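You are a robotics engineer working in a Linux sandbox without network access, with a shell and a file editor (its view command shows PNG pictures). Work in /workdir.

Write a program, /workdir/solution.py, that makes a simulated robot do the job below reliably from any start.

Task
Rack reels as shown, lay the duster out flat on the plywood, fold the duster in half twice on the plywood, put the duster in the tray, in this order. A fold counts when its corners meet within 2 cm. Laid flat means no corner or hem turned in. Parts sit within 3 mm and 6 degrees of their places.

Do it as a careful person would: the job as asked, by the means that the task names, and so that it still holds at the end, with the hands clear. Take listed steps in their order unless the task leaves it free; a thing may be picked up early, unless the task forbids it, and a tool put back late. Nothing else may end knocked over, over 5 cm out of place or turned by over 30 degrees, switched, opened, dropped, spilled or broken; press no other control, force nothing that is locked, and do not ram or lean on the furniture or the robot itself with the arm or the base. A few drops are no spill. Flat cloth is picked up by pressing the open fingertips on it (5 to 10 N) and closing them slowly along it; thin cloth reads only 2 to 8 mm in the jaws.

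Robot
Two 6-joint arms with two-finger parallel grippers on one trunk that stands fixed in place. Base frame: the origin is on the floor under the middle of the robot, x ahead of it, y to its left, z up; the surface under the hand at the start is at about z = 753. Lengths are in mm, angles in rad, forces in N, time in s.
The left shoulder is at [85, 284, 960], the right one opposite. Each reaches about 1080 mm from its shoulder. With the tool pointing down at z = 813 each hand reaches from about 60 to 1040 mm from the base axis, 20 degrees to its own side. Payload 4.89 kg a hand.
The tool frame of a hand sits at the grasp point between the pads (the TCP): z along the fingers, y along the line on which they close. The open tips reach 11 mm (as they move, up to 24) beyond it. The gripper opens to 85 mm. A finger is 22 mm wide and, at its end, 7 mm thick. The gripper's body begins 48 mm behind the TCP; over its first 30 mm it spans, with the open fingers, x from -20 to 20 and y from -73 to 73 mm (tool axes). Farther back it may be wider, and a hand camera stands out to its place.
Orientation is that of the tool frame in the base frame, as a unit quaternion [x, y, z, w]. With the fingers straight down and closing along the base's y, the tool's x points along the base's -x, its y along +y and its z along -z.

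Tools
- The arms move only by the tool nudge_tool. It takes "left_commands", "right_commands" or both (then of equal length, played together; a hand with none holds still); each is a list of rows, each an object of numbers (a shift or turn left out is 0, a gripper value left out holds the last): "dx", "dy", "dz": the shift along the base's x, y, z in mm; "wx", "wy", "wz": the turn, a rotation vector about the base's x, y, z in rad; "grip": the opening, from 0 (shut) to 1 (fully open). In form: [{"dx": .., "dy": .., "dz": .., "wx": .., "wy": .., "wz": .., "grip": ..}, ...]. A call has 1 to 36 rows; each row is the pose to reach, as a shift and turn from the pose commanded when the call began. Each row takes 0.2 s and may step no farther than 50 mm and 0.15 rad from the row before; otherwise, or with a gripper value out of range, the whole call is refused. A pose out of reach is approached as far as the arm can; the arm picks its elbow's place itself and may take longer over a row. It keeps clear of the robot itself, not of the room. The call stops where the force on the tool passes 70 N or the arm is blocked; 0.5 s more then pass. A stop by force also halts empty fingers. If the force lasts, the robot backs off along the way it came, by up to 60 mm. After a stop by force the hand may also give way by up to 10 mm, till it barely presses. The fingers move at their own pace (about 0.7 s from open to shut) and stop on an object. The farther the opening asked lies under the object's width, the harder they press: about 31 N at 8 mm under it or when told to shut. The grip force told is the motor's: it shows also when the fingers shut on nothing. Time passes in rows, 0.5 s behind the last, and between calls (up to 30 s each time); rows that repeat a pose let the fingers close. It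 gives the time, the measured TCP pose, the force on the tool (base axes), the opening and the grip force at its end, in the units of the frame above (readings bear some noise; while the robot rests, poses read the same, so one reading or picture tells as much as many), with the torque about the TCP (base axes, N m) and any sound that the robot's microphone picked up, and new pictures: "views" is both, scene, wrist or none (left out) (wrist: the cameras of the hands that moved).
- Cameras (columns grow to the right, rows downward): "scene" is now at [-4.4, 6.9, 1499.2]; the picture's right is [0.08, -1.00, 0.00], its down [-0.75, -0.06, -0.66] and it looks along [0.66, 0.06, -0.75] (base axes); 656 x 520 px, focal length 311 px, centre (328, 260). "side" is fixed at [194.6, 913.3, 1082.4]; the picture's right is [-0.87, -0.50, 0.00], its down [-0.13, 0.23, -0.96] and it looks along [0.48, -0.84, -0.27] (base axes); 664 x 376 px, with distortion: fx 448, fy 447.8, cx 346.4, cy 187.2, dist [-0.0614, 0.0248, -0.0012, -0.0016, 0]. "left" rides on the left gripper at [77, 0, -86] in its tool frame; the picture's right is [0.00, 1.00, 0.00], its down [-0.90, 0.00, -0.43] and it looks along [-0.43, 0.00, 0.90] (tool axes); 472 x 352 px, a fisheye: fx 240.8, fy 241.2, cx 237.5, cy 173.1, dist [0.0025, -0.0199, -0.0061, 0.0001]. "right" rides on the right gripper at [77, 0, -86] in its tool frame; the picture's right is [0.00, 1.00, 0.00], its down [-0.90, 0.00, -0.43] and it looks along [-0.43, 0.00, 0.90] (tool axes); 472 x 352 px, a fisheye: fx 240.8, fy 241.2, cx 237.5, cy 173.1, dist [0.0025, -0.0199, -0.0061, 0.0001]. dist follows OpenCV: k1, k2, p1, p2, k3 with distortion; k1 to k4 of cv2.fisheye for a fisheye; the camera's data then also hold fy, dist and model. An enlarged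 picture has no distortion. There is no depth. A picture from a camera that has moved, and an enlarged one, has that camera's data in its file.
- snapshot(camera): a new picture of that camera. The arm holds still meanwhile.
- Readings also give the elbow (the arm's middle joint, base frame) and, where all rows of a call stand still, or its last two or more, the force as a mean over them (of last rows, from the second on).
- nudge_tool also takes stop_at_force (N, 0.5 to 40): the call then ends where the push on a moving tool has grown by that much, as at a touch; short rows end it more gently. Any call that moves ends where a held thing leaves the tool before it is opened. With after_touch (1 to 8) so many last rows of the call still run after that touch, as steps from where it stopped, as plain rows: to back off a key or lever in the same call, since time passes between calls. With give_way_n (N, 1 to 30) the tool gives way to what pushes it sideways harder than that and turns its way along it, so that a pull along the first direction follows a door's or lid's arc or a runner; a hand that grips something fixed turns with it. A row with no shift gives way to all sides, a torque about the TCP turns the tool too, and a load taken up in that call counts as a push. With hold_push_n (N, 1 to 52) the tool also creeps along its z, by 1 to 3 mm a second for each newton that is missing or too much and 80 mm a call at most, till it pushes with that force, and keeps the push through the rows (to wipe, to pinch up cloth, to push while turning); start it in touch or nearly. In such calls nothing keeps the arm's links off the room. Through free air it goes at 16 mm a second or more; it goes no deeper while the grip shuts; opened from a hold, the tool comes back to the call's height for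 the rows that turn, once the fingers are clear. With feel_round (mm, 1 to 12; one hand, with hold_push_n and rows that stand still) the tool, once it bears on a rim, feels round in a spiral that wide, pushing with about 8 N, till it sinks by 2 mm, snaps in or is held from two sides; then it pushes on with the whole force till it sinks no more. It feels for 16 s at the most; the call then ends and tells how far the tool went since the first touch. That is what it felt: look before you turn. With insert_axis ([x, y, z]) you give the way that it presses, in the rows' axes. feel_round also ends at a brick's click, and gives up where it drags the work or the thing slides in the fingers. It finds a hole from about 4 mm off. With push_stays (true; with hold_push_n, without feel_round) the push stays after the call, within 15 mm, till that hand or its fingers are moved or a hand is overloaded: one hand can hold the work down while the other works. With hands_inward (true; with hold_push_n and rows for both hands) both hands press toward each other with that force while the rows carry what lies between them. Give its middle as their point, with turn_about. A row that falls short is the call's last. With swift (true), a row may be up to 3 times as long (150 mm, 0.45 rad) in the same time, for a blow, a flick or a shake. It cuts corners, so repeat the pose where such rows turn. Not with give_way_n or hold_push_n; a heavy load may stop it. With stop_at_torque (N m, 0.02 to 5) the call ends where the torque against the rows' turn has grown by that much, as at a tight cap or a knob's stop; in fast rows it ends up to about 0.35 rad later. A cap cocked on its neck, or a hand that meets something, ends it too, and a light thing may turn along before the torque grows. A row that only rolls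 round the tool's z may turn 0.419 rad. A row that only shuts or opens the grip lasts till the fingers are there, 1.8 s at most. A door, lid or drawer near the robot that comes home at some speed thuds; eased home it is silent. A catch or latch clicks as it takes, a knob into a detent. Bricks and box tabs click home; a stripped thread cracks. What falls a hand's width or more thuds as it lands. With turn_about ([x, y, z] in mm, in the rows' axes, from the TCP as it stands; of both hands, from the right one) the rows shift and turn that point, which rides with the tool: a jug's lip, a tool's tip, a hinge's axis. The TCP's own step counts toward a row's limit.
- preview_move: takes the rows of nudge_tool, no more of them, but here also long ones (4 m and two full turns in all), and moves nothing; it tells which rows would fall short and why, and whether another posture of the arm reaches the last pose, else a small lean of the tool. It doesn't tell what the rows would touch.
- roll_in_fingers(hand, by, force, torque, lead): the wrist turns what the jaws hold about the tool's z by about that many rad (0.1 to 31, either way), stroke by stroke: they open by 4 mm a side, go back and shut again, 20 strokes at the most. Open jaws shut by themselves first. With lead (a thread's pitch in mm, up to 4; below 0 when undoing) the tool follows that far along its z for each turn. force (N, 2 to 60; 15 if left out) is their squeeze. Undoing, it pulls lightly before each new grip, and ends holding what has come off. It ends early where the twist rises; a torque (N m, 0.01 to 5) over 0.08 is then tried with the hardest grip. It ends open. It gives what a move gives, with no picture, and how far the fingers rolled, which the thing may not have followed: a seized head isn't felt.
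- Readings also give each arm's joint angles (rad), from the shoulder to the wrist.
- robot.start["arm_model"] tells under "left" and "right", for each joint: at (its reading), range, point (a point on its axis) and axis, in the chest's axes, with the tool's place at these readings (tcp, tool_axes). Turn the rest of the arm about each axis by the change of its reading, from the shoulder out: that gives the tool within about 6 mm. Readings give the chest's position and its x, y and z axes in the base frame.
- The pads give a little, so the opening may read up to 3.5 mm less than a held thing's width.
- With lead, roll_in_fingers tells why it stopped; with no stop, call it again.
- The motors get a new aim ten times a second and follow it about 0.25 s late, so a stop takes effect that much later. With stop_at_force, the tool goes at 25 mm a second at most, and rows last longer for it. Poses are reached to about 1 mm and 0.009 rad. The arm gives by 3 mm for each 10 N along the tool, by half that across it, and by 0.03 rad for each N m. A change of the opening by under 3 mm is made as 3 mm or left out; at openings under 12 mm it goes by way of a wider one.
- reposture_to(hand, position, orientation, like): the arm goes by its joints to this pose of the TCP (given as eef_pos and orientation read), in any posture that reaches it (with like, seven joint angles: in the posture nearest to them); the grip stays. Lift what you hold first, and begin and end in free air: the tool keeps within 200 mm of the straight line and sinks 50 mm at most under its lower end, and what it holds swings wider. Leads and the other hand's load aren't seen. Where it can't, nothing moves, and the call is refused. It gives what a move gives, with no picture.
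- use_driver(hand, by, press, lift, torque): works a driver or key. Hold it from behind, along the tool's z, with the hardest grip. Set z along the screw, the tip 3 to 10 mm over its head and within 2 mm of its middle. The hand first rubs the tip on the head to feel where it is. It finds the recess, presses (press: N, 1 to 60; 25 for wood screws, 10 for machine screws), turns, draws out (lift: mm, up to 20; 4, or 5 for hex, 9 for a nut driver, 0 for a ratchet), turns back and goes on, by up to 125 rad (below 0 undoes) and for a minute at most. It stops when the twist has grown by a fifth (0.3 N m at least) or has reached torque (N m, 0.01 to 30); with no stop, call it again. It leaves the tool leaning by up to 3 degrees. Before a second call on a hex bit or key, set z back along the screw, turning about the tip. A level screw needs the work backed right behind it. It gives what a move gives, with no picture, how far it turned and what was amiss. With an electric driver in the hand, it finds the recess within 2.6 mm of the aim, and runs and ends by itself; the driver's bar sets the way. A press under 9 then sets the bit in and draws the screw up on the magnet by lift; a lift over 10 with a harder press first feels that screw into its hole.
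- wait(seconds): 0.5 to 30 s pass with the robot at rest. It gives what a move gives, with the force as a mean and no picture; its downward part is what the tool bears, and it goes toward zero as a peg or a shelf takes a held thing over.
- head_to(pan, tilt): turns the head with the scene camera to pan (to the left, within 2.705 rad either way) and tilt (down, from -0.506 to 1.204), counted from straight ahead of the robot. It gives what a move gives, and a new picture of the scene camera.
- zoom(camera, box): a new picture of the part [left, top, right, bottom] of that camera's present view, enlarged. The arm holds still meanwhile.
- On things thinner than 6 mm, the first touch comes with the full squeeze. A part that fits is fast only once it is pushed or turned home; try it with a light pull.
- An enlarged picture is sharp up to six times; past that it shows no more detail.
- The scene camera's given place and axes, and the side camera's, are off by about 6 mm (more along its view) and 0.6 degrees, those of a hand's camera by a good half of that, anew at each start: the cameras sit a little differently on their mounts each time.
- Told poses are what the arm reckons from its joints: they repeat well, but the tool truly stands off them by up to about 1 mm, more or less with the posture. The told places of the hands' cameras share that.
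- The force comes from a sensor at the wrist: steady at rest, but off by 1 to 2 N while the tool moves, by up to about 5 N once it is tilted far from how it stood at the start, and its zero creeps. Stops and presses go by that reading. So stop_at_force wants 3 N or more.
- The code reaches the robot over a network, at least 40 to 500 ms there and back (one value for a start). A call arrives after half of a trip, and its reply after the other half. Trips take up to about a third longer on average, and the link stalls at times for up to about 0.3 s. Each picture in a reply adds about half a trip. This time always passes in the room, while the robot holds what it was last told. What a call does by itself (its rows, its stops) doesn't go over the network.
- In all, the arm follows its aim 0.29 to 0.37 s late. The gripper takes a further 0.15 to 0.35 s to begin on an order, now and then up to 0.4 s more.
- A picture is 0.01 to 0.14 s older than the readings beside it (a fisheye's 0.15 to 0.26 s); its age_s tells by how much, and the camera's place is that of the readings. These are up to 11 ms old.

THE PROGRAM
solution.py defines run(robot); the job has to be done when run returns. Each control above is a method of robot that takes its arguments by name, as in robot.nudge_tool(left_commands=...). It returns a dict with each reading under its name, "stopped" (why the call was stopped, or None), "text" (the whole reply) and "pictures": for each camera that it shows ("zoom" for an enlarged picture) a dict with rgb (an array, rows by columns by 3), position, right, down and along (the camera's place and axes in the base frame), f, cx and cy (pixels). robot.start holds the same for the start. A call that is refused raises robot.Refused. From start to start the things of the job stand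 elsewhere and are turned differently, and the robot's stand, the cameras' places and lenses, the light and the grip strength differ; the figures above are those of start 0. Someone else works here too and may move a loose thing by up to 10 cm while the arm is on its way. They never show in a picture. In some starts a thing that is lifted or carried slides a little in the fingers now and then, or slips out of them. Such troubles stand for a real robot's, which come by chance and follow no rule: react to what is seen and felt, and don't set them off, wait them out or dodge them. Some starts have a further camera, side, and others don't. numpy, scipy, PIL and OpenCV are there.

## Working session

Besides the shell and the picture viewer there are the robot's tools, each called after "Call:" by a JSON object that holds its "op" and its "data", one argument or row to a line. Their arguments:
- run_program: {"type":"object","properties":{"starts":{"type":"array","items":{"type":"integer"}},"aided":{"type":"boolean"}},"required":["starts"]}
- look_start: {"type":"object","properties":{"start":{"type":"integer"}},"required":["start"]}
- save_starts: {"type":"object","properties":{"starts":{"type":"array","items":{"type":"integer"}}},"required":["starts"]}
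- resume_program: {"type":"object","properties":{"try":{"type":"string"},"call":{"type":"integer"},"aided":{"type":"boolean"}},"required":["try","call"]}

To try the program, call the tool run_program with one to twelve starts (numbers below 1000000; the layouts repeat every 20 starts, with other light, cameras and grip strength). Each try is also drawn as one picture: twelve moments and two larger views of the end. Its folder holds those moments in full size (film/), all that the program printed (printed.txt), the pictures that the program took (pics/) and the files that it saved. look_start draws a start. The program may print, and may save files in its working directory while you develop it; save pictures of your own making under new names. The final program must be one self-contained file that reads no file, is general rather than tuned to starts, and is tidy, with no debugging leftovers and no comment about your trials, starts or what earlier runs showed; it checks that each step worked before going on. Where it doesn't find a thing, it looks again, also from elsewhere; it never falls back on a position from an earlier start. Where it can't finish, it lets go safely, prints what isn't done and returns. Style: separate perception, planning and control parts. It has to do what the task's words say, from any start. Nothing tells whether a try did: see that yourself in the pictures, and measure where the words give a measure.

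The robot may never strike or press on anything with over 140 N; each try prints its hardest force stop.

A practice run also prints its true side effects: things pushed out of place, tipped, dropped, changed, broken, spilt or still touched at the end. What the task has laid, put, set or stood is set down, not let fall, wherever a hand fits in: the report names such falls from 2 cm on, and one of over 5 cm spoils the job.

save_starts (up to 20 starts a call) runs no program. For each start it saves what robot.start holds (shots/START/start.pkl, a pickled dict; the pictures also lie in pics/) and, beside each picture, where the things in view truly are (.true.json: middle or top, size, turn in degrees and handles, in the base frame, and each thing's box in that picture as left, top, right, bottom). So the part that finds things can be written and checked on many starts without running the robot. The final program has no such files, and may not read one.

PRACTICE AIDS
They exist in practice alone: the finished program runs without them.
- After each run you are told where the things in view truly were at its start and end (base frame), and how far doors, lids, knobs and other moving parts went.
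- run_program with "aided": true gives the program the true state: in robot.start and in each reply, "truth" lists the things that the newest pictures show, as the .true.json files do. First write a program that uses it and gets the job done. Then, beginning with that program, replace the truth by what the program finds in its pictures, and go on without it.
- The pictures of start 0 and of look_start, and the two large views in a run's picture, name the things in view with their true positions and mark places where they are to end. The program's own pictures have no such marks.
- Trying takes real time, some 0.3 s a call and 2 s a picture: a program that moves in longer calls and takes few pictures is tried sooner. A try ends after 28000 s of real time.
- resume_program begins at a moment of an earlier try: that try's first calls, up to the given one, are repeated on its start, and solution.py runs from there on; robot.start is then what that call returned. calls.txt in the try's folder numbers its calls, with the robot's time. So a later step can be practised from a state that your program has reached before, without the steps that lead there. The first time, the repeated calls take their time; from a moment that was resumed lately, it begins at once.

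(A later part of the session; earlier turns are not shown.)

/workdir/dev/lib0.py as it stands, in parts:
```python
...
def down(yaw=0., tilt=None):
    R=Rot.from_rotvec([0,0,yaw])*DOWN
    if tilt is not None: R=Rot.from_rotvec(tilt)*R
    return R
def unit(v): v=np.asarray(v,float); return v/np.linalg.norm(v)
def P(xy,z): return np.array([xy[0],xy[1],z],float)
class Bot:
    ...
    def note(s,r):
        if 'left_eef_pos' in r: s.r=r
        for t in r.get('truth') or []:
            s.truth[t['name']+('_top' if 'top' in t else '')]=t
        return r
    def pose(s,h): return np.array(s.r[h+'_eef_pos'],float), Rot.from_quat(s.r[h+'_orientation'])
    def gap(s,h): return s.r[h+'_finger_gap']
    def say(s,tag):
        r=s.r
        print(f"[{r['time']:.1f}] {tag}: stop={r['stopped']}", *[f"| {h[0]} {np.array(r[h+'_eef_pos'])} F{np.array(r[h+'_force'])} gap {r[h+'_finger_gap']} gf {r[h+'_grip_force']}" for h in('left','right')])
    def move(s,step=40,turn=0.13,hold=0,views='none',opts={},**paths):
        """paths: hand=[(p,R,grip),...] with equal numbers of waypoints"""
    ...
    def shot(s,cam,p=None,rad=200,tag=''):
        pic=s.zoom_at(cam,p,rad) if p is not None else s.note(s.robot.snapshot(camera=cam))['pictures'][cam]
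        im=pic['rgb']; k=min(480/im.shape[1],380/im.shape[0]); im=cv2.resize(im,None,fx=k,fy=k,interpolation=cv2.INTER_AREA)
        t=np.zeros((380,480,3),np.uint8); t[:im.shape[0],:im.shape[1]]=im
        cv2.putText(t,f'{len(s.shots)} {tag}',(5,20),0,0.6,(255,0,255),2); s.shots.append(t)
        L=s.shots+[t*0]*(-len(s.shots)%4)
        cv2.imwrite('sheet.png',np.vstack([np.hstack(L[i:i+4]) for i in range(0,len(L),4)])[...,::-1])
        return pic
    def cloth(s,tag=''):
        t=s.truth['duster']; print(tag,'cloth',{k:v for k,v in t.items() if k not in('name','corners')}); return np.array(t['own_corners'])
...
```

View /workdir/runs/005_start0/sheet.png

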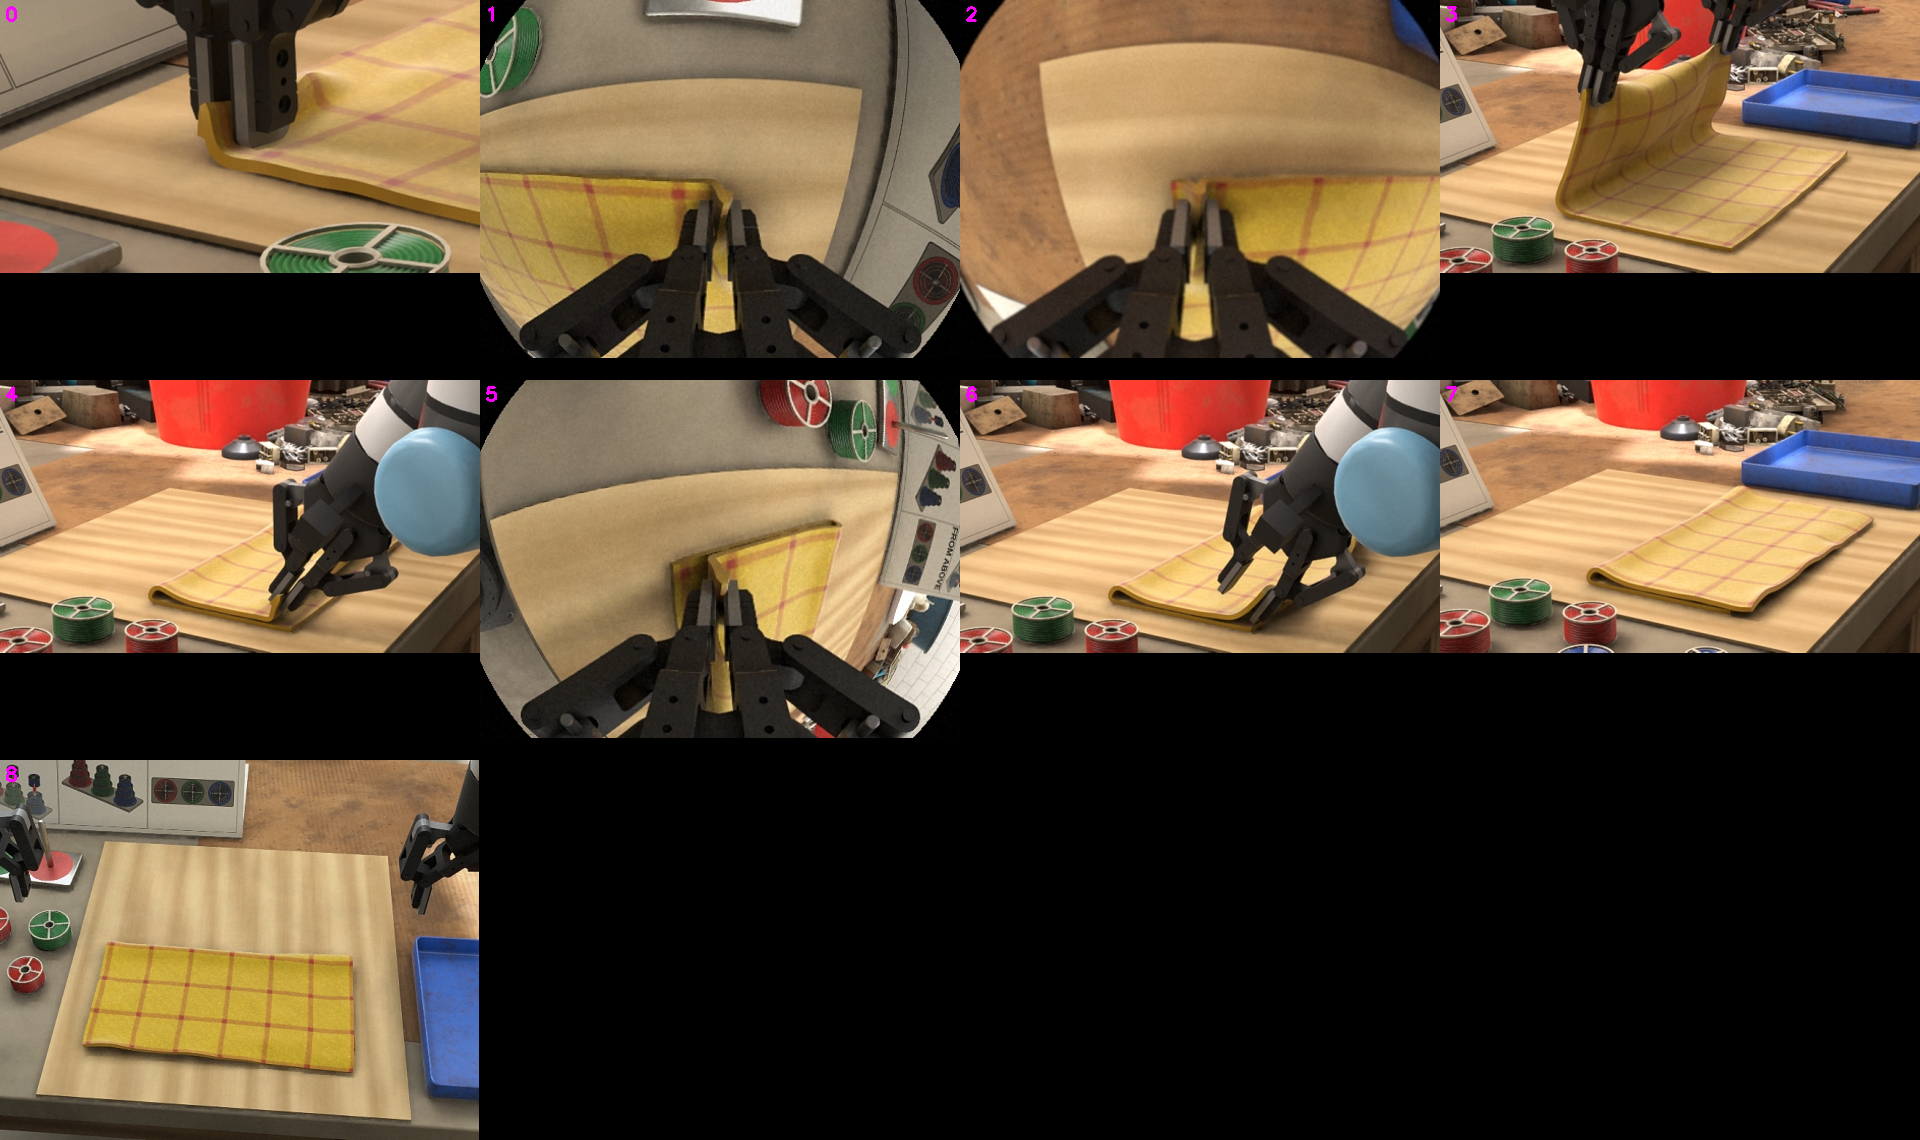

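```bash
cd /workdir; cat >> dev/lib0.py <<'EOF'
Z=np.array([0,0,1.])
def ext(g): return 24-57+np.sqrt(57**2-max(g/2-6.3,0)**2)
def edge_pose(I,n,lean,gap,side):
    """I: tip of the inner finger, n: direction towards inner finger, lean>0: wrist leans away from n; side=+1: tool y along n"""
    n=unit(P(n,0)); z=-Z*np.cos(lean)+n*np.sin(lean); u=n*np.cos(lean)+Z*np.sin(lean)
    y=u*side; R=Rot.from_matrix(np.c_[np.cross(y,z),y,z])
    return np.asarray(I)-z*ext(gap)-u*gap/2, R
def rows_to(b,h,poses):
    p0,R0=b.pose(h); rows=[]
    for p,R,g in poses:
        d=p-p0; w=(R*R0.inv()).as_rotvec()
        row=dict(dx=float(d[0]),dy=float(d[1]),dz=float(d[2]),wx=float(w[0]),wy=float(w[1]),wz=float(w[2]))
        if g is not None: row['grip']=float(g/85)
        rows.append(row)
    return rows
def edge_grasp(b,specs,a=30,c=8,lean=0,lean1=None,h=3,push=7,gend=5,shot=None):
    g0=(a+c)/np.cos(lean); lean1=lean if lean1 is None else lean1
    I={k:P(np.asarray(e)+a*unit(n),753+h) for k,(e,n,side) in specs.items()}
    b.move(**{k:[edge_pose(I[k]+Z*70,n,lean,g0,side)+(g0,),edge_pose(I[k]+Z*6,n,lean,g0,side)+(g0,)] for k,(e,n,side) in specs.items()})
    r=b.robot.nudge_tool(**{k+'_commands':[dict()]*5 for k in specs},hold_push_n=push,views='none'); b.note(r); b.say('press')
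    if shot: shot('press')
    kw={}
    for k,(e,n,side) in specs.items():
        off=b.pose(k)[0]-edge_pose(I[k],n,lean,g0,side)[0]; print('off',off)
        N=int((g0-gend)/3.5); poses=[]
        for i in range(1,N+1):
            g=g0+(gend-g0)*i/N; p,R=edge_pose(I[k]+off,n,lean+(lean1-lean)*i/N,g,side)
            poses.append((p,R,g if g>12 else 0))
        kw[k+'_commands']=rows_to(b,k,poses+[poses[-1]]*2)
    b.note(b.robot.nudge_tool(**kw,hold_push_n=push,views='none')); b.say('closed')
def tip(b,h,n):
    p,R=b.pose(h); M=R.as_matrix(); g=b.gap(h); u=M[:,1]*np.sign(M[:,1]@P(n,0))
    return p+M[:,2]*ext(g)+u*g/2
def arc(I0,I1,n,side,lean0,lean1,H,g=5,N=8):
    out=[]
    for t in np.linspace(0,1,N+1)[1:]:
        a=np.pi*t; s=(1-np.cos(a))/2
        out.append(edge_pose(I0+(I1-I0)*s+Z*H*np.sin(a),n,lean0+(lean1-lean0)*t,g,side)+(None,))
    return out
EOF
cat > dev/e4.py <<'EOF'
def run(robot):
    b=Bot(robot); ply=np.array([655,40,753.]); C=b.cloth()
    nL,nR,fR,fL=C; n=np.array([-1,0,0.]); a=30
    edge_grasp(b,dict(left=(fL+[0,-20,0],n,-1),right=(fR+[0,20,0],n,1)),a=a)
    b.shot('side',fL,80); nL,nR,fR,fL=b.cloth()
    L=arc(tip(b,'left',n),P(nL+[a,-24,0],766),n,-1,0,-0.6,100); R=arc(tip(b,'right',n),P(nR+[a,24,0],766),n,1,0,-0.6,100)
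    b.move(left=L,right=R,step=25); b.say('over'); b.shot('side',P(ply,800),250); b.cloth()
    b.move(left=[(None,None,25)],right=[(None,None,25)],hold=1); b.say('open')
    up=np.array([-40,0,35.])
    b.move(left=[(L[-1][0]+up,None,None),(L[-1][0]+[0,200,250],down(0),85)],right=[(R[-1][0]+up,None,None),(R[-1][0]+[0,0,200],down(0),85)],step=30); b.say('up')
    b.shot('side',P(ply,780),250); b.shot('scene',P(ply,780),300); nL,nR,fR,fL=b.cloth('FOLD1')
    n=np.array([0,-1,0.]); a=35
    e=(nL+fL)/2+[72,0,0]
    edge_grasp(b,dict(right=(e,n,-1)),a=a,lean=0.2,lean1=0.3,h=7,gend=9,shot=lambda t:b.shot('scene',e,100,t))
    b.shot('scene',e,100); b.shot('side',e,120); b.cloth()
    R=arc(tip(b,'right',n),P((nR+fR)/2+[72,a,0],778),n,-1,0.3,-0.6,100,g=9)
    b.move(right=R[:4],step=25); b.say('top'); b.shot('side',P(ply,800),250); b.cloth()
    b.move(right=R[4:],step=25); b.say('over'); b.shot('scene',P(ply,800),250); b.cloth()
    b.move(right=[(None,None,30)],hold=1); b.say('open')
    b.move(right=[(R[-1][0]+[0,-45,35],None,None),(R[-1][0]+[0,-150,200],down(0),85)],step=30); b.say('up')
    b.shot('side',P(ply,780),250); b.shot('scene',P(ply,780),250); b.cloth('FOLD2')
EOF
cat dev/lib0.py dev/e4.py > solution.py
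```

```text
(no output)
```

Call:
{"op": "resume_program", "data": {
  "try": "004_start0",
  "call": 30,
  "aided": true
}}

```text
start 0: the program ran to its end; ended at 78 s after 26 calls; force stops 0; side effects: none; picture: runs/006_start0/film.png
truly, at the start (base frame, mm): reel rack middle [814.0, 392.0, 795.0], turned 85.0 degrees; large red reel middle [680.0, 369.0, 762.0], turned -77.0 degrees; large green reel middle [678.0, 286.0, 762.0], turned -169.0 degrees; large blue reel middle [671.0, 478.0, 762.0], turned -104.0 degrees; medium red reel middle [599.0, 299.0, 762.0], turned -101.0 degrees; medium green reel middle [498.0, 451.0, 762.0], turned -20.0 degrees; medium blue reel middle [556.0, 372.0, 762.0], turned 31.0 degrees; small red reel middle [507.0, 516.0, 762.0], turned 79.0 degrees; small green reel middle [595.0, 459.0, 762.0], turned 118.0 degrees; small blue reel middle [480.0, 329.0, 762.0], turned -114.0 degrees; duster middle [712.0, 77.0, 771.0], its own corners [[668.0, 107.0, 756.0], [689.0, 0.0, 756.0], [818.0, -20.0, 758.0], [689.0, 206.0, 757.0]], 36% lying open; plywood top [655.0, 40.0, 753.0], turned -90.0 degrees; tray top [578.0, -302.0, 754.0], turned -90.0 degrees; tray middle [578.0, -302.0, 765.0], turned -90.0 degrees
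truly, at the end (base frame, mm): reel rack middle [814.0, 392.0, 795.0], turned 85.0 degrees; large red reel middle [680.0, 369.0, 762.0], turned -77.0 degrees; large green reel middle [678.0, 286.0, 762.0], turned -169.0 degrees; large blue reel middle [671.0, 478.0, 762.0], turned -104.0 degrees; medium red reel middle [599.0, 299.0, 762.0], turned -101.0 degrees; medium green reel middle [498.0, 451.0, 762.0], turned -20.0 degrees; medium blue reel middle [556.0, 372.0, 762.0], turned 31.0 degrees; small red reel middle [507.0, 516.0, 762.0], turned 79.0 degrees; small green reel middle [595.0, 459.0, 762.0], turned 118.0 degrees; small blue reel middle [480.0, 329.0, 762.0], turned -114.0 degrees; duster middle [582.0, -36.0, 766.0], its own corners [[510.0, -110.0, 773.0], [506.0, -108.0, 757.0], [507.0, -107.0, 763.0], [522.0, -125.0, 769.0]], 26% lying open; plywood top [655.0, 40.0, 753.0], turned -90.0 degrees; tray top [578.0, -302.0, 754.0], turned -90.0 degrees; tray middle [578.0, -302.0, 765.0], turned -90.0 degrees; shard middle [783.0, -366.0, 754.0], turned 168.0 degrees; plug middle [716.0, -445.0, 768.0], turned 67.0 degrees
.0, 758.0], [796.0, -106.0, 758.0], [793.0, 197.0, 761.0]], 'lies_open': 0.96}
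[54.8] over: stop=None | l [526.  184.  783.2] F[-0.6  1.6  0.1] gap 4.1 gf 30.8 | r [527.4 -84.5 783.8] F[-1.1  0.3  1.1] gap 4.1 gf 30.6
 cloth {'centre': [586.0, 49.0, 760.0], 'top_z': 783.0, 'own_corners': [[509.0, 208.0, 756.0], [515.0, -109.0, 759.0], [542.0, -105.0, 765.0], [537.0, 202.0, 766.0]], 'lies_open': 0.52}
[56.5] open: stop=None | l [525.6 183.9 784. ] F[-0.2  1.6  2.3] gap 25.5 gf 0.2 | r [527.4 -84.7 784.3] F[-0.6  0.8  2.5] gap 25.2 gf 0.0
[60.2] up: stop=None | l [ 528.2  384.1 1036.1] F[ 0.1 -0.4  0.2] gap 85.1 gf 0.1 | r [528.9 -83.5 986.3] F[ 0.8 -0.4  0.1] gap 85.1 gf 0.0
FOLD1 cloth {'centre': [581.0, 49.0, 759.0], 'top_z': 769.0, 'own_corners': [[501.0, 207.0, 756.0], [506.0, -108.0, 758.0], [508.0, -107.0, 767.0], [505.0, 205.0, 765.0]], 'lies_open': 0.51}
[64.8] press: stop=None | l [ 528.1  384.  1036.2] F[-0.3  0.5 -0.4] gap 85.1 gf 0.0 | r [575.  196.2 778.8] F[-1.7  1.2  7.2] gap 44.8 gf 0.9
off [ 0.  -0.6  1.8]
[68.5] closed: stop=None | l [ 528.   384.  1036.3] F[-0.6  0.2  0. ] gap 85.1 gf 0.1 | r [575.5 179.7 780.3] F[-1.  -3.   9.7] gap 8.1 gf 30.4
 cloth {'centre': [580.0, 47.0, 760.0], 'top_z': 783.0, 'own_corners': [[515.0, 206.0, 756.0], [506.0, -108.0, 758.0], [508.0, -107.0, 767.0], [522.0, 204.0, 772.0]], 'lies_open': 0.48}
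[71.2] top: stop=None | l [ 528.2  384.3 1036. ] F[-0.1  0.4 -0.5] gap 85.1 gf 0.0 | r [576.7  48.5 889. ] F[ 1.2 -0.5  0. ] gap 5.9 gf 24.5
 cloth {'centre': [581.0, 12.0, 790.0], 'top_z': 893.0, 'own_corners': [[525.0, 90.0, 865.0], [506.0, -108.0, 758.0], [508.0, -107.0, 767.0], [514.0, 59.0, 884.0]], 'lies_open': 0.3}
[73.6] over: stop=None | l [ 528.1  384.3 1036.2] F[-0.7  0.8  0.2] gap 85.1 gf 0.0 | r [578.8 -82.3 800.5] F[ 1.1 -0.8  1.4] gap 5.5 gf 22.2
 cloth {'centre': [581.0, -33.0, 767.0], 'top_z': 813.0, 'own_corners': [[520.0, -80.0, 813.0], [506.0, -108.0, 758.0], [507.0, -107.0, 765.0], [518.0, -92.0, 803.0]], 'lies_open': 0.24}
[75.2] open: stop=None | l [ 528.1  384.3 1036.2] F[-0.7  0.4  0.5] gap 85.1 gf 0.0 | r [578.8 -82.3 800.4] F[ 0.9 -0.5  0.8] gap 30.3 gf 0.0
[77.7] up: stop=None | l [ 528.2  384.3 1036.1] F[-0.2  0.7  0.3] gap 85.1 gf 0.1 | r [ 579.  -231.8 1000.3] F[ 0.8 -0.3 -0.2] gap 85.1 gf 0.1
FOLD2 cloth {'centre': [582.0, -36.0, 766.0], 'top_z': 793.0, 'own_corners': [[510.0, -110.0, 773.0], [506.0, -108.0, 757.0], [507.0, -107.0, 763.0], [522.0, -125.0, 769.0]], 'lies_open': 0.26}
```

View /workdir/runs/006_start0/sheet.png

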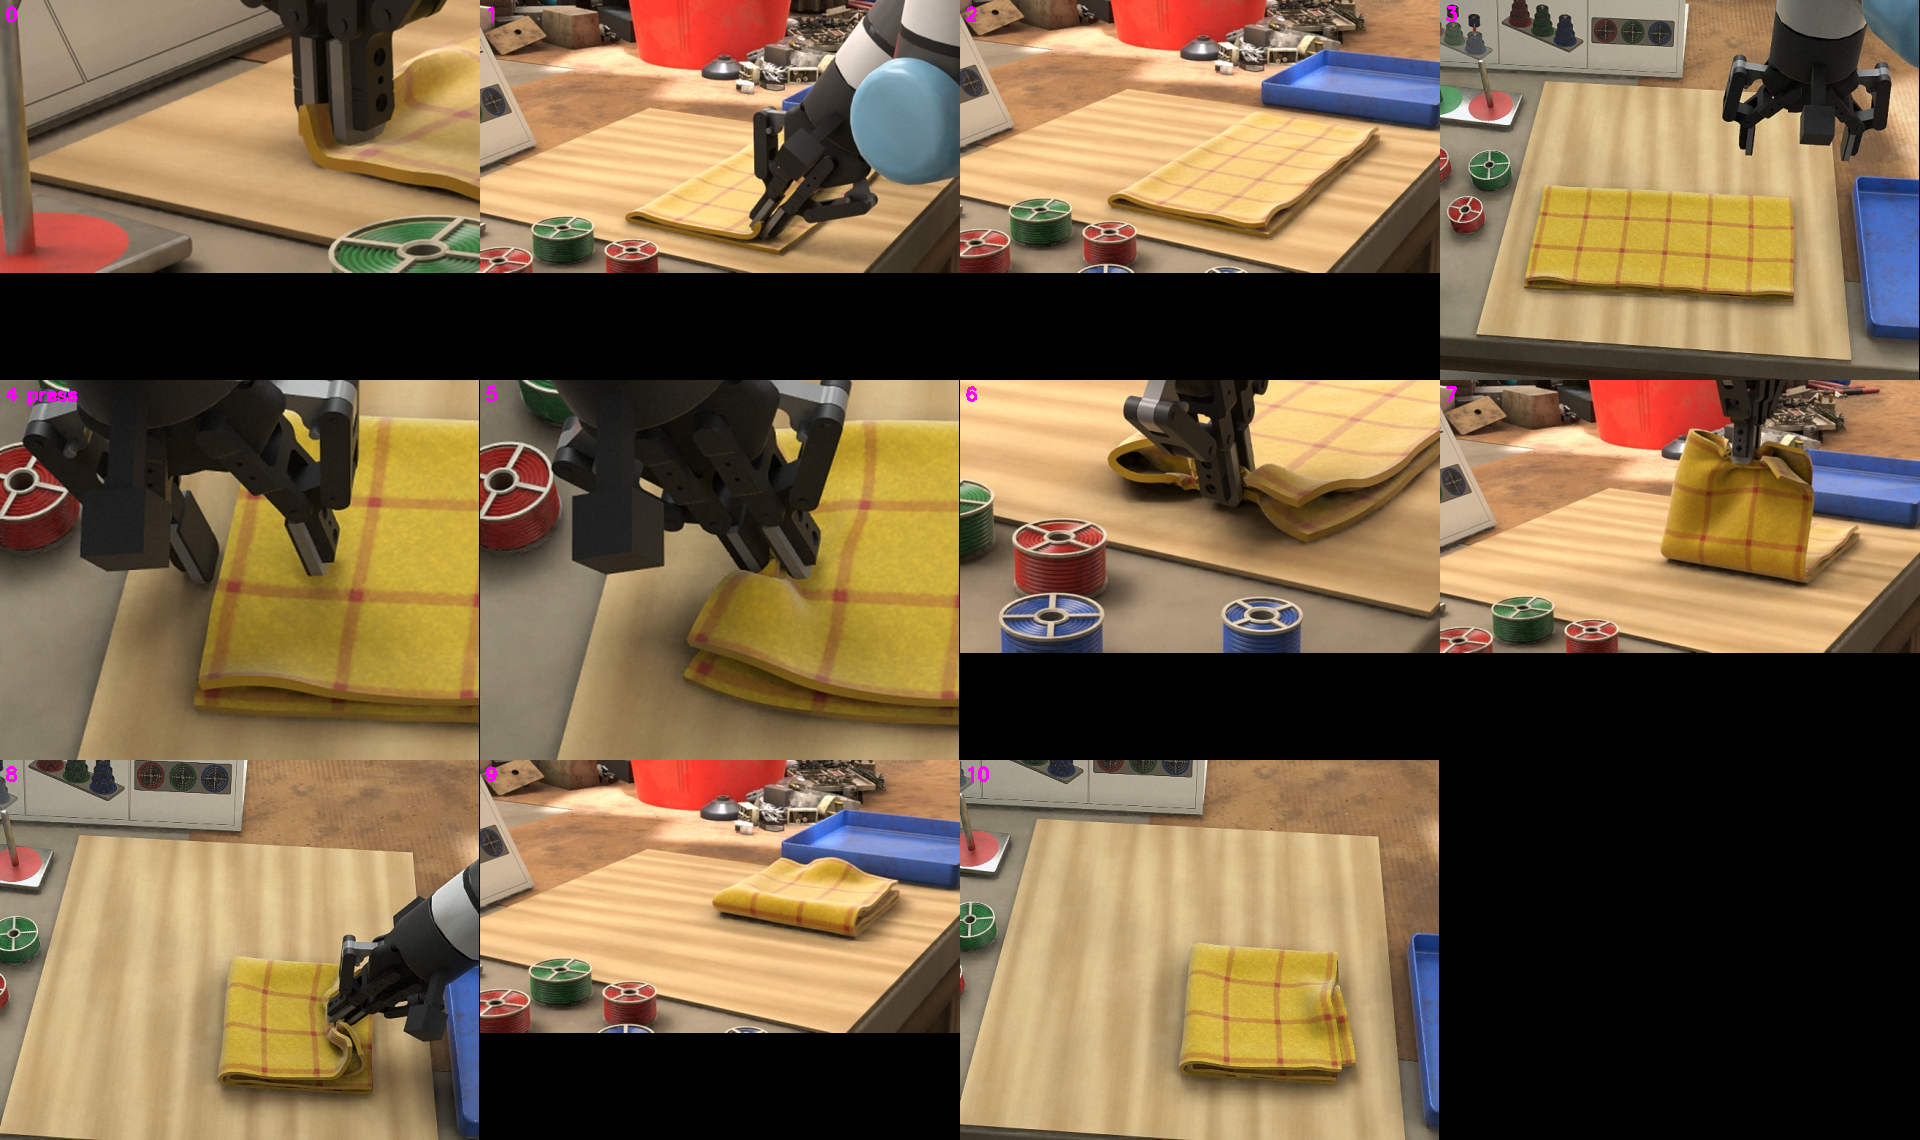

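```bash
cd /workdir; ls runs/006_start0/pics | grep png | tr '\n' ' '; cat runs/006_start0/calls.txt | tail -27 | tr '\n' ';'; python3 -c "
import cv2,glob,numpy as np
f=sorted(glob.glob('runs/006_start0/pics/*zoom.png'))[-6:]
ims=[cv2.imread(x) for x in f]
a=cv2.resize(ims[0][20:,:],None,fx=1.3,fy=1.3)
b=cv2.resize(ims[2][0:250,200:560],None,fx=2.3,fy=2.3)
c=cv2.resize(ims[4][50:220,300:600],None,fx=2.8,fy=2.8)
d=cv2.resize(ims[5][230:470,280:570],None,fx=2.5,fy=2.5)
o=np.zeros((1200,1730,3),np.uint8)
for im,(y,x) in zip((a,b,c,d),((0,0),(0,870),(600,0),(600,870))): o[y:y+im.shape[0],x:x+im.shape[1]]=im[:600,:865]
cv2.imwrite('dev/o.png',cv2.resize(o,None,fx=.8,fy=.8))"
```

```text
040_zoom.png 045_side.png 046_zoom.png 049_zoom.png 053_zoom.png 054_scene.png 055_zoom.png 058_zoom.png 061_zoom.png 062_zoom.png 064_zoom.png 067_zoom.png 070_zoom.png 071_zoom.png 30 41.6 s zoom;31 45.3 s nudge_tool;32 47.6 s nudge_tool;33 50.4 s nudge_tool;34 50.5 s snapshot;35 50.5 s zoom;36 54.8 s nudge_tool;37 54.9 s zoom;38 56.5 s nudge_tool;39 60.2 s nudge_tool;40 60.2 s zoom;41 60.4 s snapshot;42 60.4 s zoom;43 63.2 s nudge_tool;44 64.8 s nudge_tool;45 64.8 s zoom;46 68.5 s nudge_tool;47 68.6 s zoom;48 68.7 s zoom;49 71.2 s nudge_tool;50 71.3 s zoom;51 73.6 s nudge_tool;52 73.7 s zoom;53 75.2 s nudge_tool;54 77.7 s nudge_tool;55 77.8 s zoom;56 77.9 s zoom;Traceback (most recent call last):
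  File "<string>", line 10, in <module>
    for im,(y,x) in zip((a,b,c,d),((0,0),(0,870),(600,0),(600,870))): o[y:y+im.shape[0],x:x+im.shape[1]]=im[:600,:865]
                                                                      ~^^^^^^^^^^^^^^^^^^^^^^^^^^^^^^^^^
ValueError: could not broadcast input array from shape (600,853,3) into shape (650,853,3)
```

View /workdir/dev/o.png

```text
The path /workdir/dev/o.png does not exist. Please provide a valid path.
```

```bash
cd /workdir; cat > dev/mont.py <<'EOF'
"""mont.py out cols tilewidth file[:x0,y0,x1,y1] ..."""
import sys,cv2,numpy as np
def mont(ims,cols,w,out):
    ims=[cv2.resize(i,None,fx=w/i.shape[1],fy=w/i.shape[1],interpolation=cv2.INTER_AREA if i.shape[1]>w else cv2.INTER_CUBIC) for i in ims]
    rows=[]
    for k in range(0,len(ims),cols):
        sub=ims[k:k+cols]; h=max(i.shape[0] for i in sub); r=np.zeros((h,w*cols,3),np.uint8)
        for j,i in enumerate(sub): r[:i.shape[0],j*w:j*w+min(w,i.shape[1])]=i[:,:w]
        rows.append(r)
    cv2.imwrite(out,np.vstack(rows))
if __name__=='__main__':
    ims=[]
    for a in sys.argv[4:]:
        f,_,c=a.partition(':'); im=cv2.imread(f)
        if c: x0,y0,x1,y1=map(int,c.split(',')); im=im[y0:y1,x0:x1]
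        ims.append(im)
    mont(ims,int(sys.argv[2]),int(sys.argv[3]),sys.argv[1])
EOF
d=runs/006_start0/pics; python3 dev/mont.py dev/o.png 2 600 $d/062_zoom.png:100,50,600,330 $d/064_zoom.png:260,40,560,230 $d/070_zoom.png:300,60,600,220 $d/071_zoom.png:280,230,580,470
```

```text
(no output)
```

View /workdir/dev/o.png

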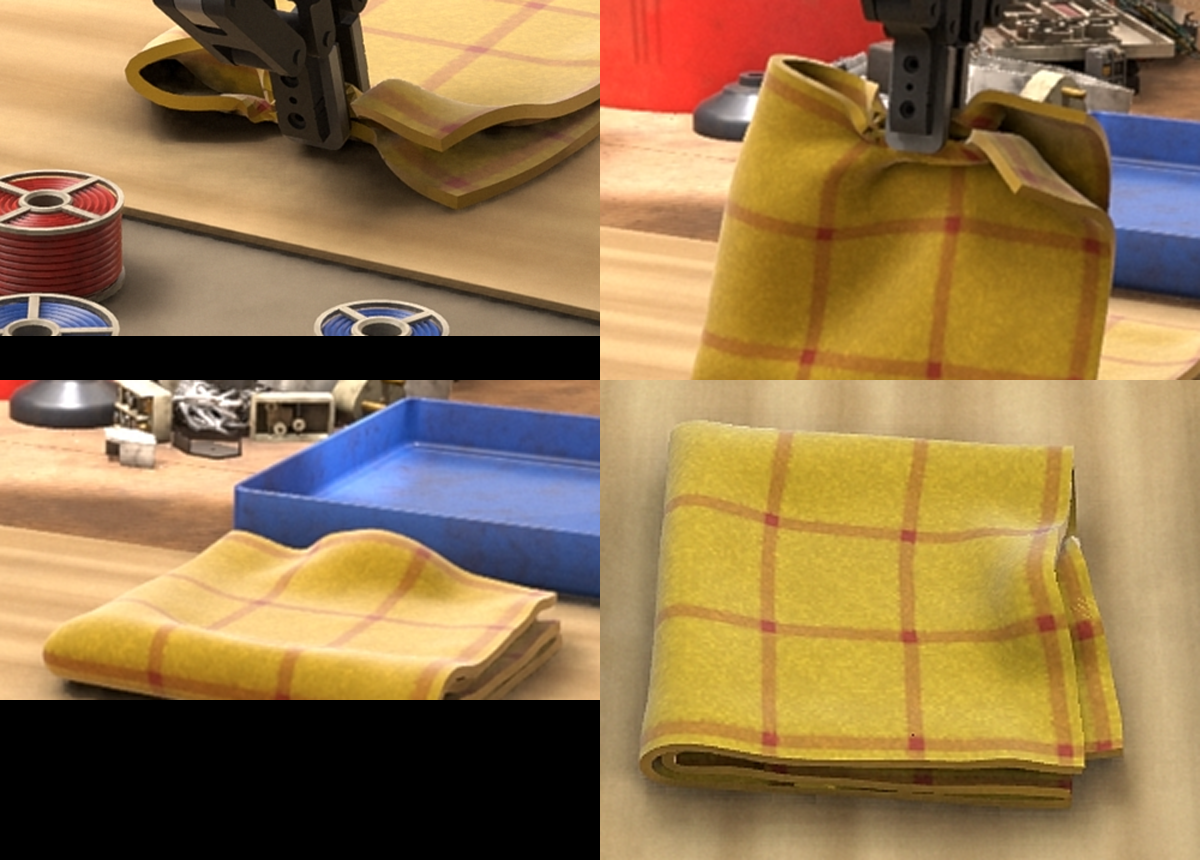

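```bash
cd /workdir; cat >> dev/lib0.py <<'EOF'
def grasp2(b,hand,e,n,side,a=30,c=8,h=7,leanf=lambda g:0,drag=0.,push=7,gend=8,final=0,shot=None,hp=True,rate=3.5):
    g0=a+c; n=unit(n); I=P(np.asarray(e)+a*n,753+h); l0=leanf(g0)
    b.move(**{hand:[edge_pose(I+Z*60,n,l0,g0,side)+(g0,),edge_pose(I+Z*8,n,l0,g0,side)+(g0,)]})
    b.note(b.robot.nudge_tool(**{hand+'_commands':[dict()]*5},hold_push_n=push,views='none'))
    if shot: shot('press')
    off=b.pose(hand)[0]-edge_pose(I,n,l0,g0,side)[0]; print('off',off,b.r[hand+'_force'])
    N=int((g0-gend)/rate); poses=[]
    for i in range(1,N+1):
        g=g0+(gend-g0)*i/N; p,R=edge_pose(I+off-n*drag*(g0-g),n,leanf(g),g,side)
        poses.append((p,R,g if g>12 else final))
    b.note(b.robot.nudge_tool(**{hand+'_commands':rows_to(b,hand,poses+[poses[-1]]*2)},hold_push_n=push,views='none')); print('closed',b.gap(hand),b.r[hand+'_grip_force'],b.r[hand+'_force'])
    return leanf(gend)
def corners(b,tag):
    t=b.truth['duster']; C=np.array(t['own_corners']); print(tag,C.astype(int).tolist(),t['top_z'],t['lies_open']); return C
EOF
cat > dev/e5.py <<'EOF'
def fold2(robot,back=5,dx=72,lean_end=-0.6,zend=776,**kw):
    b=Bot(robot); ply=np.array([655,40,753.]); 
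    nL,nR,fR,fL=np.array([[501.0, 207.0, 756.0], [506.0, -108.0, 758.0], [508.0, -107.0, 767.0], [505.0, 205.0, 765.0]])
    n=np.array([0,-1,0.]); a=kw['a']
    e=(nL+fL)/2+[dx,0,0]
    l=grasp2(b,'right',e,n,-1,**kw)
    b.shot('side',e,100); corners(b,'held')
    R=arc(tip(b,'right',n),P((nR+fR)/2+[dx,a+back,0],zend),n,-1,l,lean_end,100,g=7)
    b.move(right=R[:4],step=30); b.shot('side',P(e+[0,-150,0],850),150)
    b.move(right=R[4:],step=30); b.shot('scene',P(nR+[70,50,0],780),130); corners(b,'over')
    b.move(right=[(None,None,30)],hold=0)
    b.move(right=[(R[-1][0]+[0,-45,35],None,None),(R[-1][0]+[0,-120,100],None,None)],step=30)
    b.shot('scene',P(nR+[70,70,0],770),130); C=corners(b,'FOLD2'); print((C-C[1]).astype(int).tolist())
EOF
cat > dev/go.sh <<'EOF'
#!/bin/bash
# go.sh file 'call'
cd /workdir; { cat dev/lib0.py dev/$1; echo "def run(robot): $2"; } > solution.py
EOF
chmod +x dev/go.sh; dev/go.sh e5.py "fold2(robot,a=48,c=-8,drag=0.5)"
```

```text
(no output)
```

Call:
{"op": "resume_program", "data": {
  "try": "006_start0",
  "call": 42,
  "aided": true
}}

```text
start 0: the program ran to its end; ended at 77 s after 13 calls; force stops 0; side effects: none; picture: runs/007_start0/film.png
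truly, at the start (base frame, mm): reel rack middle [814.0, 392.0, 795.0], turned 85.0 degrees; large red reel middle [680.0, 369.0, 762.0], turned -77.0 degrees; large green reel middle [678.0, 286.0, 762.0], turned -169.0 degrees; large blue reel middle [671.0, 478.0, 762.0], turned -104.0 degrees; medium red reel middle [599.0, 299.0, 762.0], turned -101.0 degrees; medium green reel middle [498.0, 451.0, 762.0], turned -20.0 degrees; medium blue reel middle [556.0, 372.0, 762.0], turned 31.0 degrees; small red reel middle [507.0, 516.0, 762.0], turned 79.0 degrees; small green reel middle [595.0, 459.0, 762.0], turned 118.0 degrees; small blue reel middle [480.0, 329.0, 762.0], turned -114.0 degrees; duster middle [712.0, 77.0, 771.0], its own corners [[668.0, 107.0, 756.0], [689.0, 0.0, 756.0], [818.0, -20.0, 758.0], [689.0, 206.0, 757.0]], 36% lying open; plywood top [655.0, 40.0, 753.0], turned -90.0 degrees; tray top [578.0, -302.0, 754.0], turned -90.0 degrees; tray middle [578.0, -302.0, 765.0], turned -90.0 degrees
truly, at the end (base frame, mm): reel rack middle [814.0, 392.0, 795.0], turned 85.0 degrees; large red reel middle [680.0, 369.0, 762.0], turned -77.0 degrees; large green reel middle [678.0, 286.0, 762.0], turned -169.0 degrees; large blue reel middle [671.0, 478.0, 762.0], turned -104.0 degrees; medium red reel middle [599.0, 299.0, 762.0], turned -101.0 degrees; medium green reel middle [498.0, 451.0, 762.0], turned -20.0 degrees; medium blue reel middle [556.0, 372.0, 762.0], turned 31.0 degrees; small red reel middle [507.0, 516.0, 762.0], turned 79.0 degrees; small green reel middle [595.0, 459.0, 762.0], turned 118.0 degrees; small blue reel middle [480.0, 329.0, 762.0], turned -114.0 degrees; duster middle [580.0, -25.0, 765.0], its own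 corners [[505.0, -98.0, 773.0], [503.0, -91.0, 757.0], [504.0, -89.0, 763.0], [515.0, -120.0, 758.0]], 28% lying open; plywood top [655.0, 40.0, 753.0], turned -90.0 degrees; tray top [578.0, -302.0, 754.0], turned -90.0 degrees; tray middle [578.0, -302.0, 765.0], turned -90.0 degrees; shard middle [808.0, -326.0, 757.0], turned 147.0 degrees; shard middle [783.0, -366.0, 754.0], turned 168.0 degrees
off [ 0.2  0.7 -0.6] [-0.6, -1.5, 5.5]
closed 8.5 31.1 [2.3, 0.2, 7.5]
held [[515, 216, 756], [504, -94, 758], [506, -91, 766], [518, 213, 765]] 777.0 0.48
over [[509, -26, 779], [504, -94, 758], [505, -91, 764], [513, -30, 786]] 807.0 0.24
FOLD2 [[505, -98, 773], [503, -91, 757], [504, -89, 763], [515, -120, 758]] 784.0 0.28
[[2, -7, 16], [0, 0, 0], [1, 2, 6], [12, -29, 1]]
```

```bash
cd /workdir; dev/go.sh e5.py "fold2(robot,a=30,c=8,h=6,leanf=lambda g:min(0.55,np.arcsin(min(1,7/g))))"
```

```text
(no output)
```

Call:
{"op": "resume_program", "data": {
  "try": "006_start0",
  "call": 42,
  "aided": true
}}

```text
start 0: the program ran to its end; ended at 75 s after 13 calls; force stops 0; side effects: none; picture: runs/008_start0/film.png
truly, at the start (base frame, mm): reel rack middle [814.0, 392.0, 795.0], turned 85.0 degrees; large red reel middle [680.0, 369.0, 762.0], turned -77.0 degrees; large green reel middle [678.0, 286.0, 762.0], turned -169.0 degrees; large blue reel middle [671.0, 478.0, 762.0], turned -104.0 degrees; medium red reel middle [599.0, 299.0, 762.0], turned -101.0 degrees; medium green reel middle [498.0, 451.0, 762.0], turned -20.0 degrees; medium blue reel middle [556.0, 372.0, 762.0], turned 31.0 degrees; small red reel middle [507.0, 516.0, 762.0], turned 79.0 degrees; small green reel middle [595.0, 459.0, 762.0], turned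 118.0 degrees; small blue reel middle [480.0, 329.0, 762.0], turned -114.0 degrees; duster middle [712.0, 77.0, 771.0], its own corners [[668.0, 107.0, 756.0], [689.0, 0.0, 756.0], [818.0, -20.0, 758.0], [689.0, 206.0, 757.0]], 36% lying open; plywood top [655.0, 40.0, 753.0], turned -90.0 degrees; tray top [578.0, -302.0, 754.0], turned -90.0 degrees; tray middle [578.0, -302.0, 765.0], turned -90.0 degrees
truly, at the end (base frame, mm): reel rack middle [814.0, 392.0, 795.0], turned 85.0 degrees; large red reel middle [680.0, 369.0, 762.0], turned -77.0 degrees; large green reel middle [678.0, 286.0, 762.0], turned -169.0 degrees; large blue reel middle [671.0, 478.0, 762.0], turned -104.0 degrees; medium red reel middle [599.0, 299.0, 762.0], turned -101.0 degrees; medium green reel middle [498.0, 451.0, 762.0], turned -20.0 degrees; medium blue reel middle [556.0, 372.0, 762.0], turned 31.0 degrees; small red reel middle [507.0, 516.0, 762.0], turned 79.0 degrees; small green reel middle [595.0, 459.0, 762.0], turned 118.0 degrees; small blue reel middle [480.0, 329.0, 762.0], turned -114.0 degrees; duster middle [582.0, -29.0, 765.0], its own corners [[506.0, -98.0, 774.0], [507.0, -106.0, 756.0], [507.0, -105.0, 762.0], [514.0, -114.0, 771.0]], 26% lying open; plywood top [655.0, 40.0, 753.0], turned -90.0 degrees; tray top [578.0, -302.0, 754.0], turned -90.0 degrees; tray middle [578.0, -302.0, 765.0], turned -90.0 degrees; shard middle [783.0, -366.0, 754.0], turned 168.0 degrees; shard middle [808.0, -326.0, 757.0], turned 147.0 degrees
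off [ 0.2 -1.   1.2] [-1.2, 1.0, 7.9]
closed 8.1 29.4 [-1.4, 0.9, 4.3]
held [[510, 211, 756], [507, -106, 758], [508, -105, 767], [514, 210, 762]] 774.0 0.5
over [[513, -68, 802], [507, -106, 758], [508, -105, 764], [516, -74, 802]] 808.0 0.26
FOLD2 [[506, -98, 774], [507, -106, 756], [507, -105, 762], [514, -114, 771]] 784.0 0.26
[[-1, 8, 18], [0, 0, 0], [0, 1, 6], [7, -8, 15]]
```

```bash
cd /workdir; dev/go.sh e5.py "fold2(robot,a=27,c=6,h=6,drag=0.5,push=10,leanf=lambda g:0.1)"
```

```text
(no output)
```

Call:
{"op": "resume_program", "data": {
  "try": "006_start0",
  "call": 42,
  "aided": true
}}

```text
start 0: the program ran to its end; ended at 76 s after 13 calls; force stops 0; side effects: none; picture: runs/009_start0/film.png
truly, at the start (base frame, mm): reel rack middle [814.0, 392.0, 795.0], turned 85.0 degrees; large red reel middle [680.0, 369.0, 762.0], turned -77.0 degrees; large green reel middle [678.0, 286.0, 762.0], turned -169.0 degrees; large blue reel middle [671.0, 478.0, 762.0], turned -104.0 degrees; medium red reel middle [599.0, 299.0, 762.0], turned -101.0 degrees; medium green reel middle [498.0, 451.0, 762.0], turned -20.0 degrees; medium blue reel middle [556.0, 372.0, 762.0], turned 31.0 degrees; small red reel middle [507.0, 516.0, 762.0], turned 79.0 degrees; small green reel middle [595.0, 459.0, 762.0], turned 118.0 degrees; small blue reel middle [480.0, 329.0, 762.0], turned -114.0 degrees; duster middle [712.0, 77.0, 771.0], its own corners [[668.0, 107.0, 756.0], [689.0, 0.0, 756.0], [818.0, -20.0, 758.0], [689.0, 206.0, 757.0]], 36% lying open; plywood top [655.0, 40.0, 753.0], turned -90.0 degrees; tray top [578.0, -302.0, 754.0], turned -90.0 degrees; tray middle [578.0, -302.0, 765.0], turned -90.0 degrees
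truly, at the end (base frame, mm): reel rack middle [814.0, 392.0, 795.0], turned 85.0 degrees; large red reel middle [680.0, 369.0, 762.0], turned -77.0 degrees; large green reel middle [678.0, 286.0, 762.0], turned -169.0 degrees; large blue reel middle [671.0, 478.0, 762.0], turned -104.0 degrees; medium red reel middle [599.0, 299.0, 762.0], turned -101.0 degrees; medium green reel middle [498.0, 451.0, 762.0], turned -20.0 degrees; medium blue reel middle [556.0, 372.0, 762.0], turned 31.0 degrees; small red reel middle [507.0, 516.0, 762.0], turned 79.0 degrees; small green reel middle [595.0, 459.0, 762.0], turned 118.0 degrees; small blue reel middle [480.0, 329.0, 762.0], turned -114.0 degrees; duster middle [582.0, -27.0, 765.0], its own corners [[509.0, -101.0, 774.0], [506.0, -100.0, 756.0], [506.0, -99.0, 762.0], [515.0, -114.0, 769.0]], 27% lying open; plywood top [655.0, 40.0, 753.0], turned -90.0 degrees; tray top [578.0, -302.0, 754.0], turned -90.0 degrees; tray middle [578.0, -302.0, 765.0], turned -90.0 degrees; shard middle [783.0, -366.0, 754.0], turned 168.0 degrees; shard middle [808.0, -326.0, 757.0], turned 147.0 degrees
off [-0.1 -0.9 -1.6] [-0.7, 0.0, 9.7]
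closed 10.0 30.1 [0.5, -2.5, 9.9]
held [[507, 218, 756], [506, -100, 758], [508, -99, 767], [515, 217, 768]] 773.0 0.5
over [[515, -75, 803], [506, -100, 757], [507, -99, 763], [515, -89, 797]] 807.0 0.25
FOLD2 [[509, -101, 774], [506, -100, 756], [506, -99, 762], [515, -114, 769]] 786.0 0.27
[[3, -1, 18], [0, 0, 0], [0, 1, 6], [9, -14, 13]]
```

```bash
cd /workdir; python3 dev/mont.py dev/o.png 1 1700 $(ls runs/*/sheet.png | tail -3)
```

```text
(no output)
```

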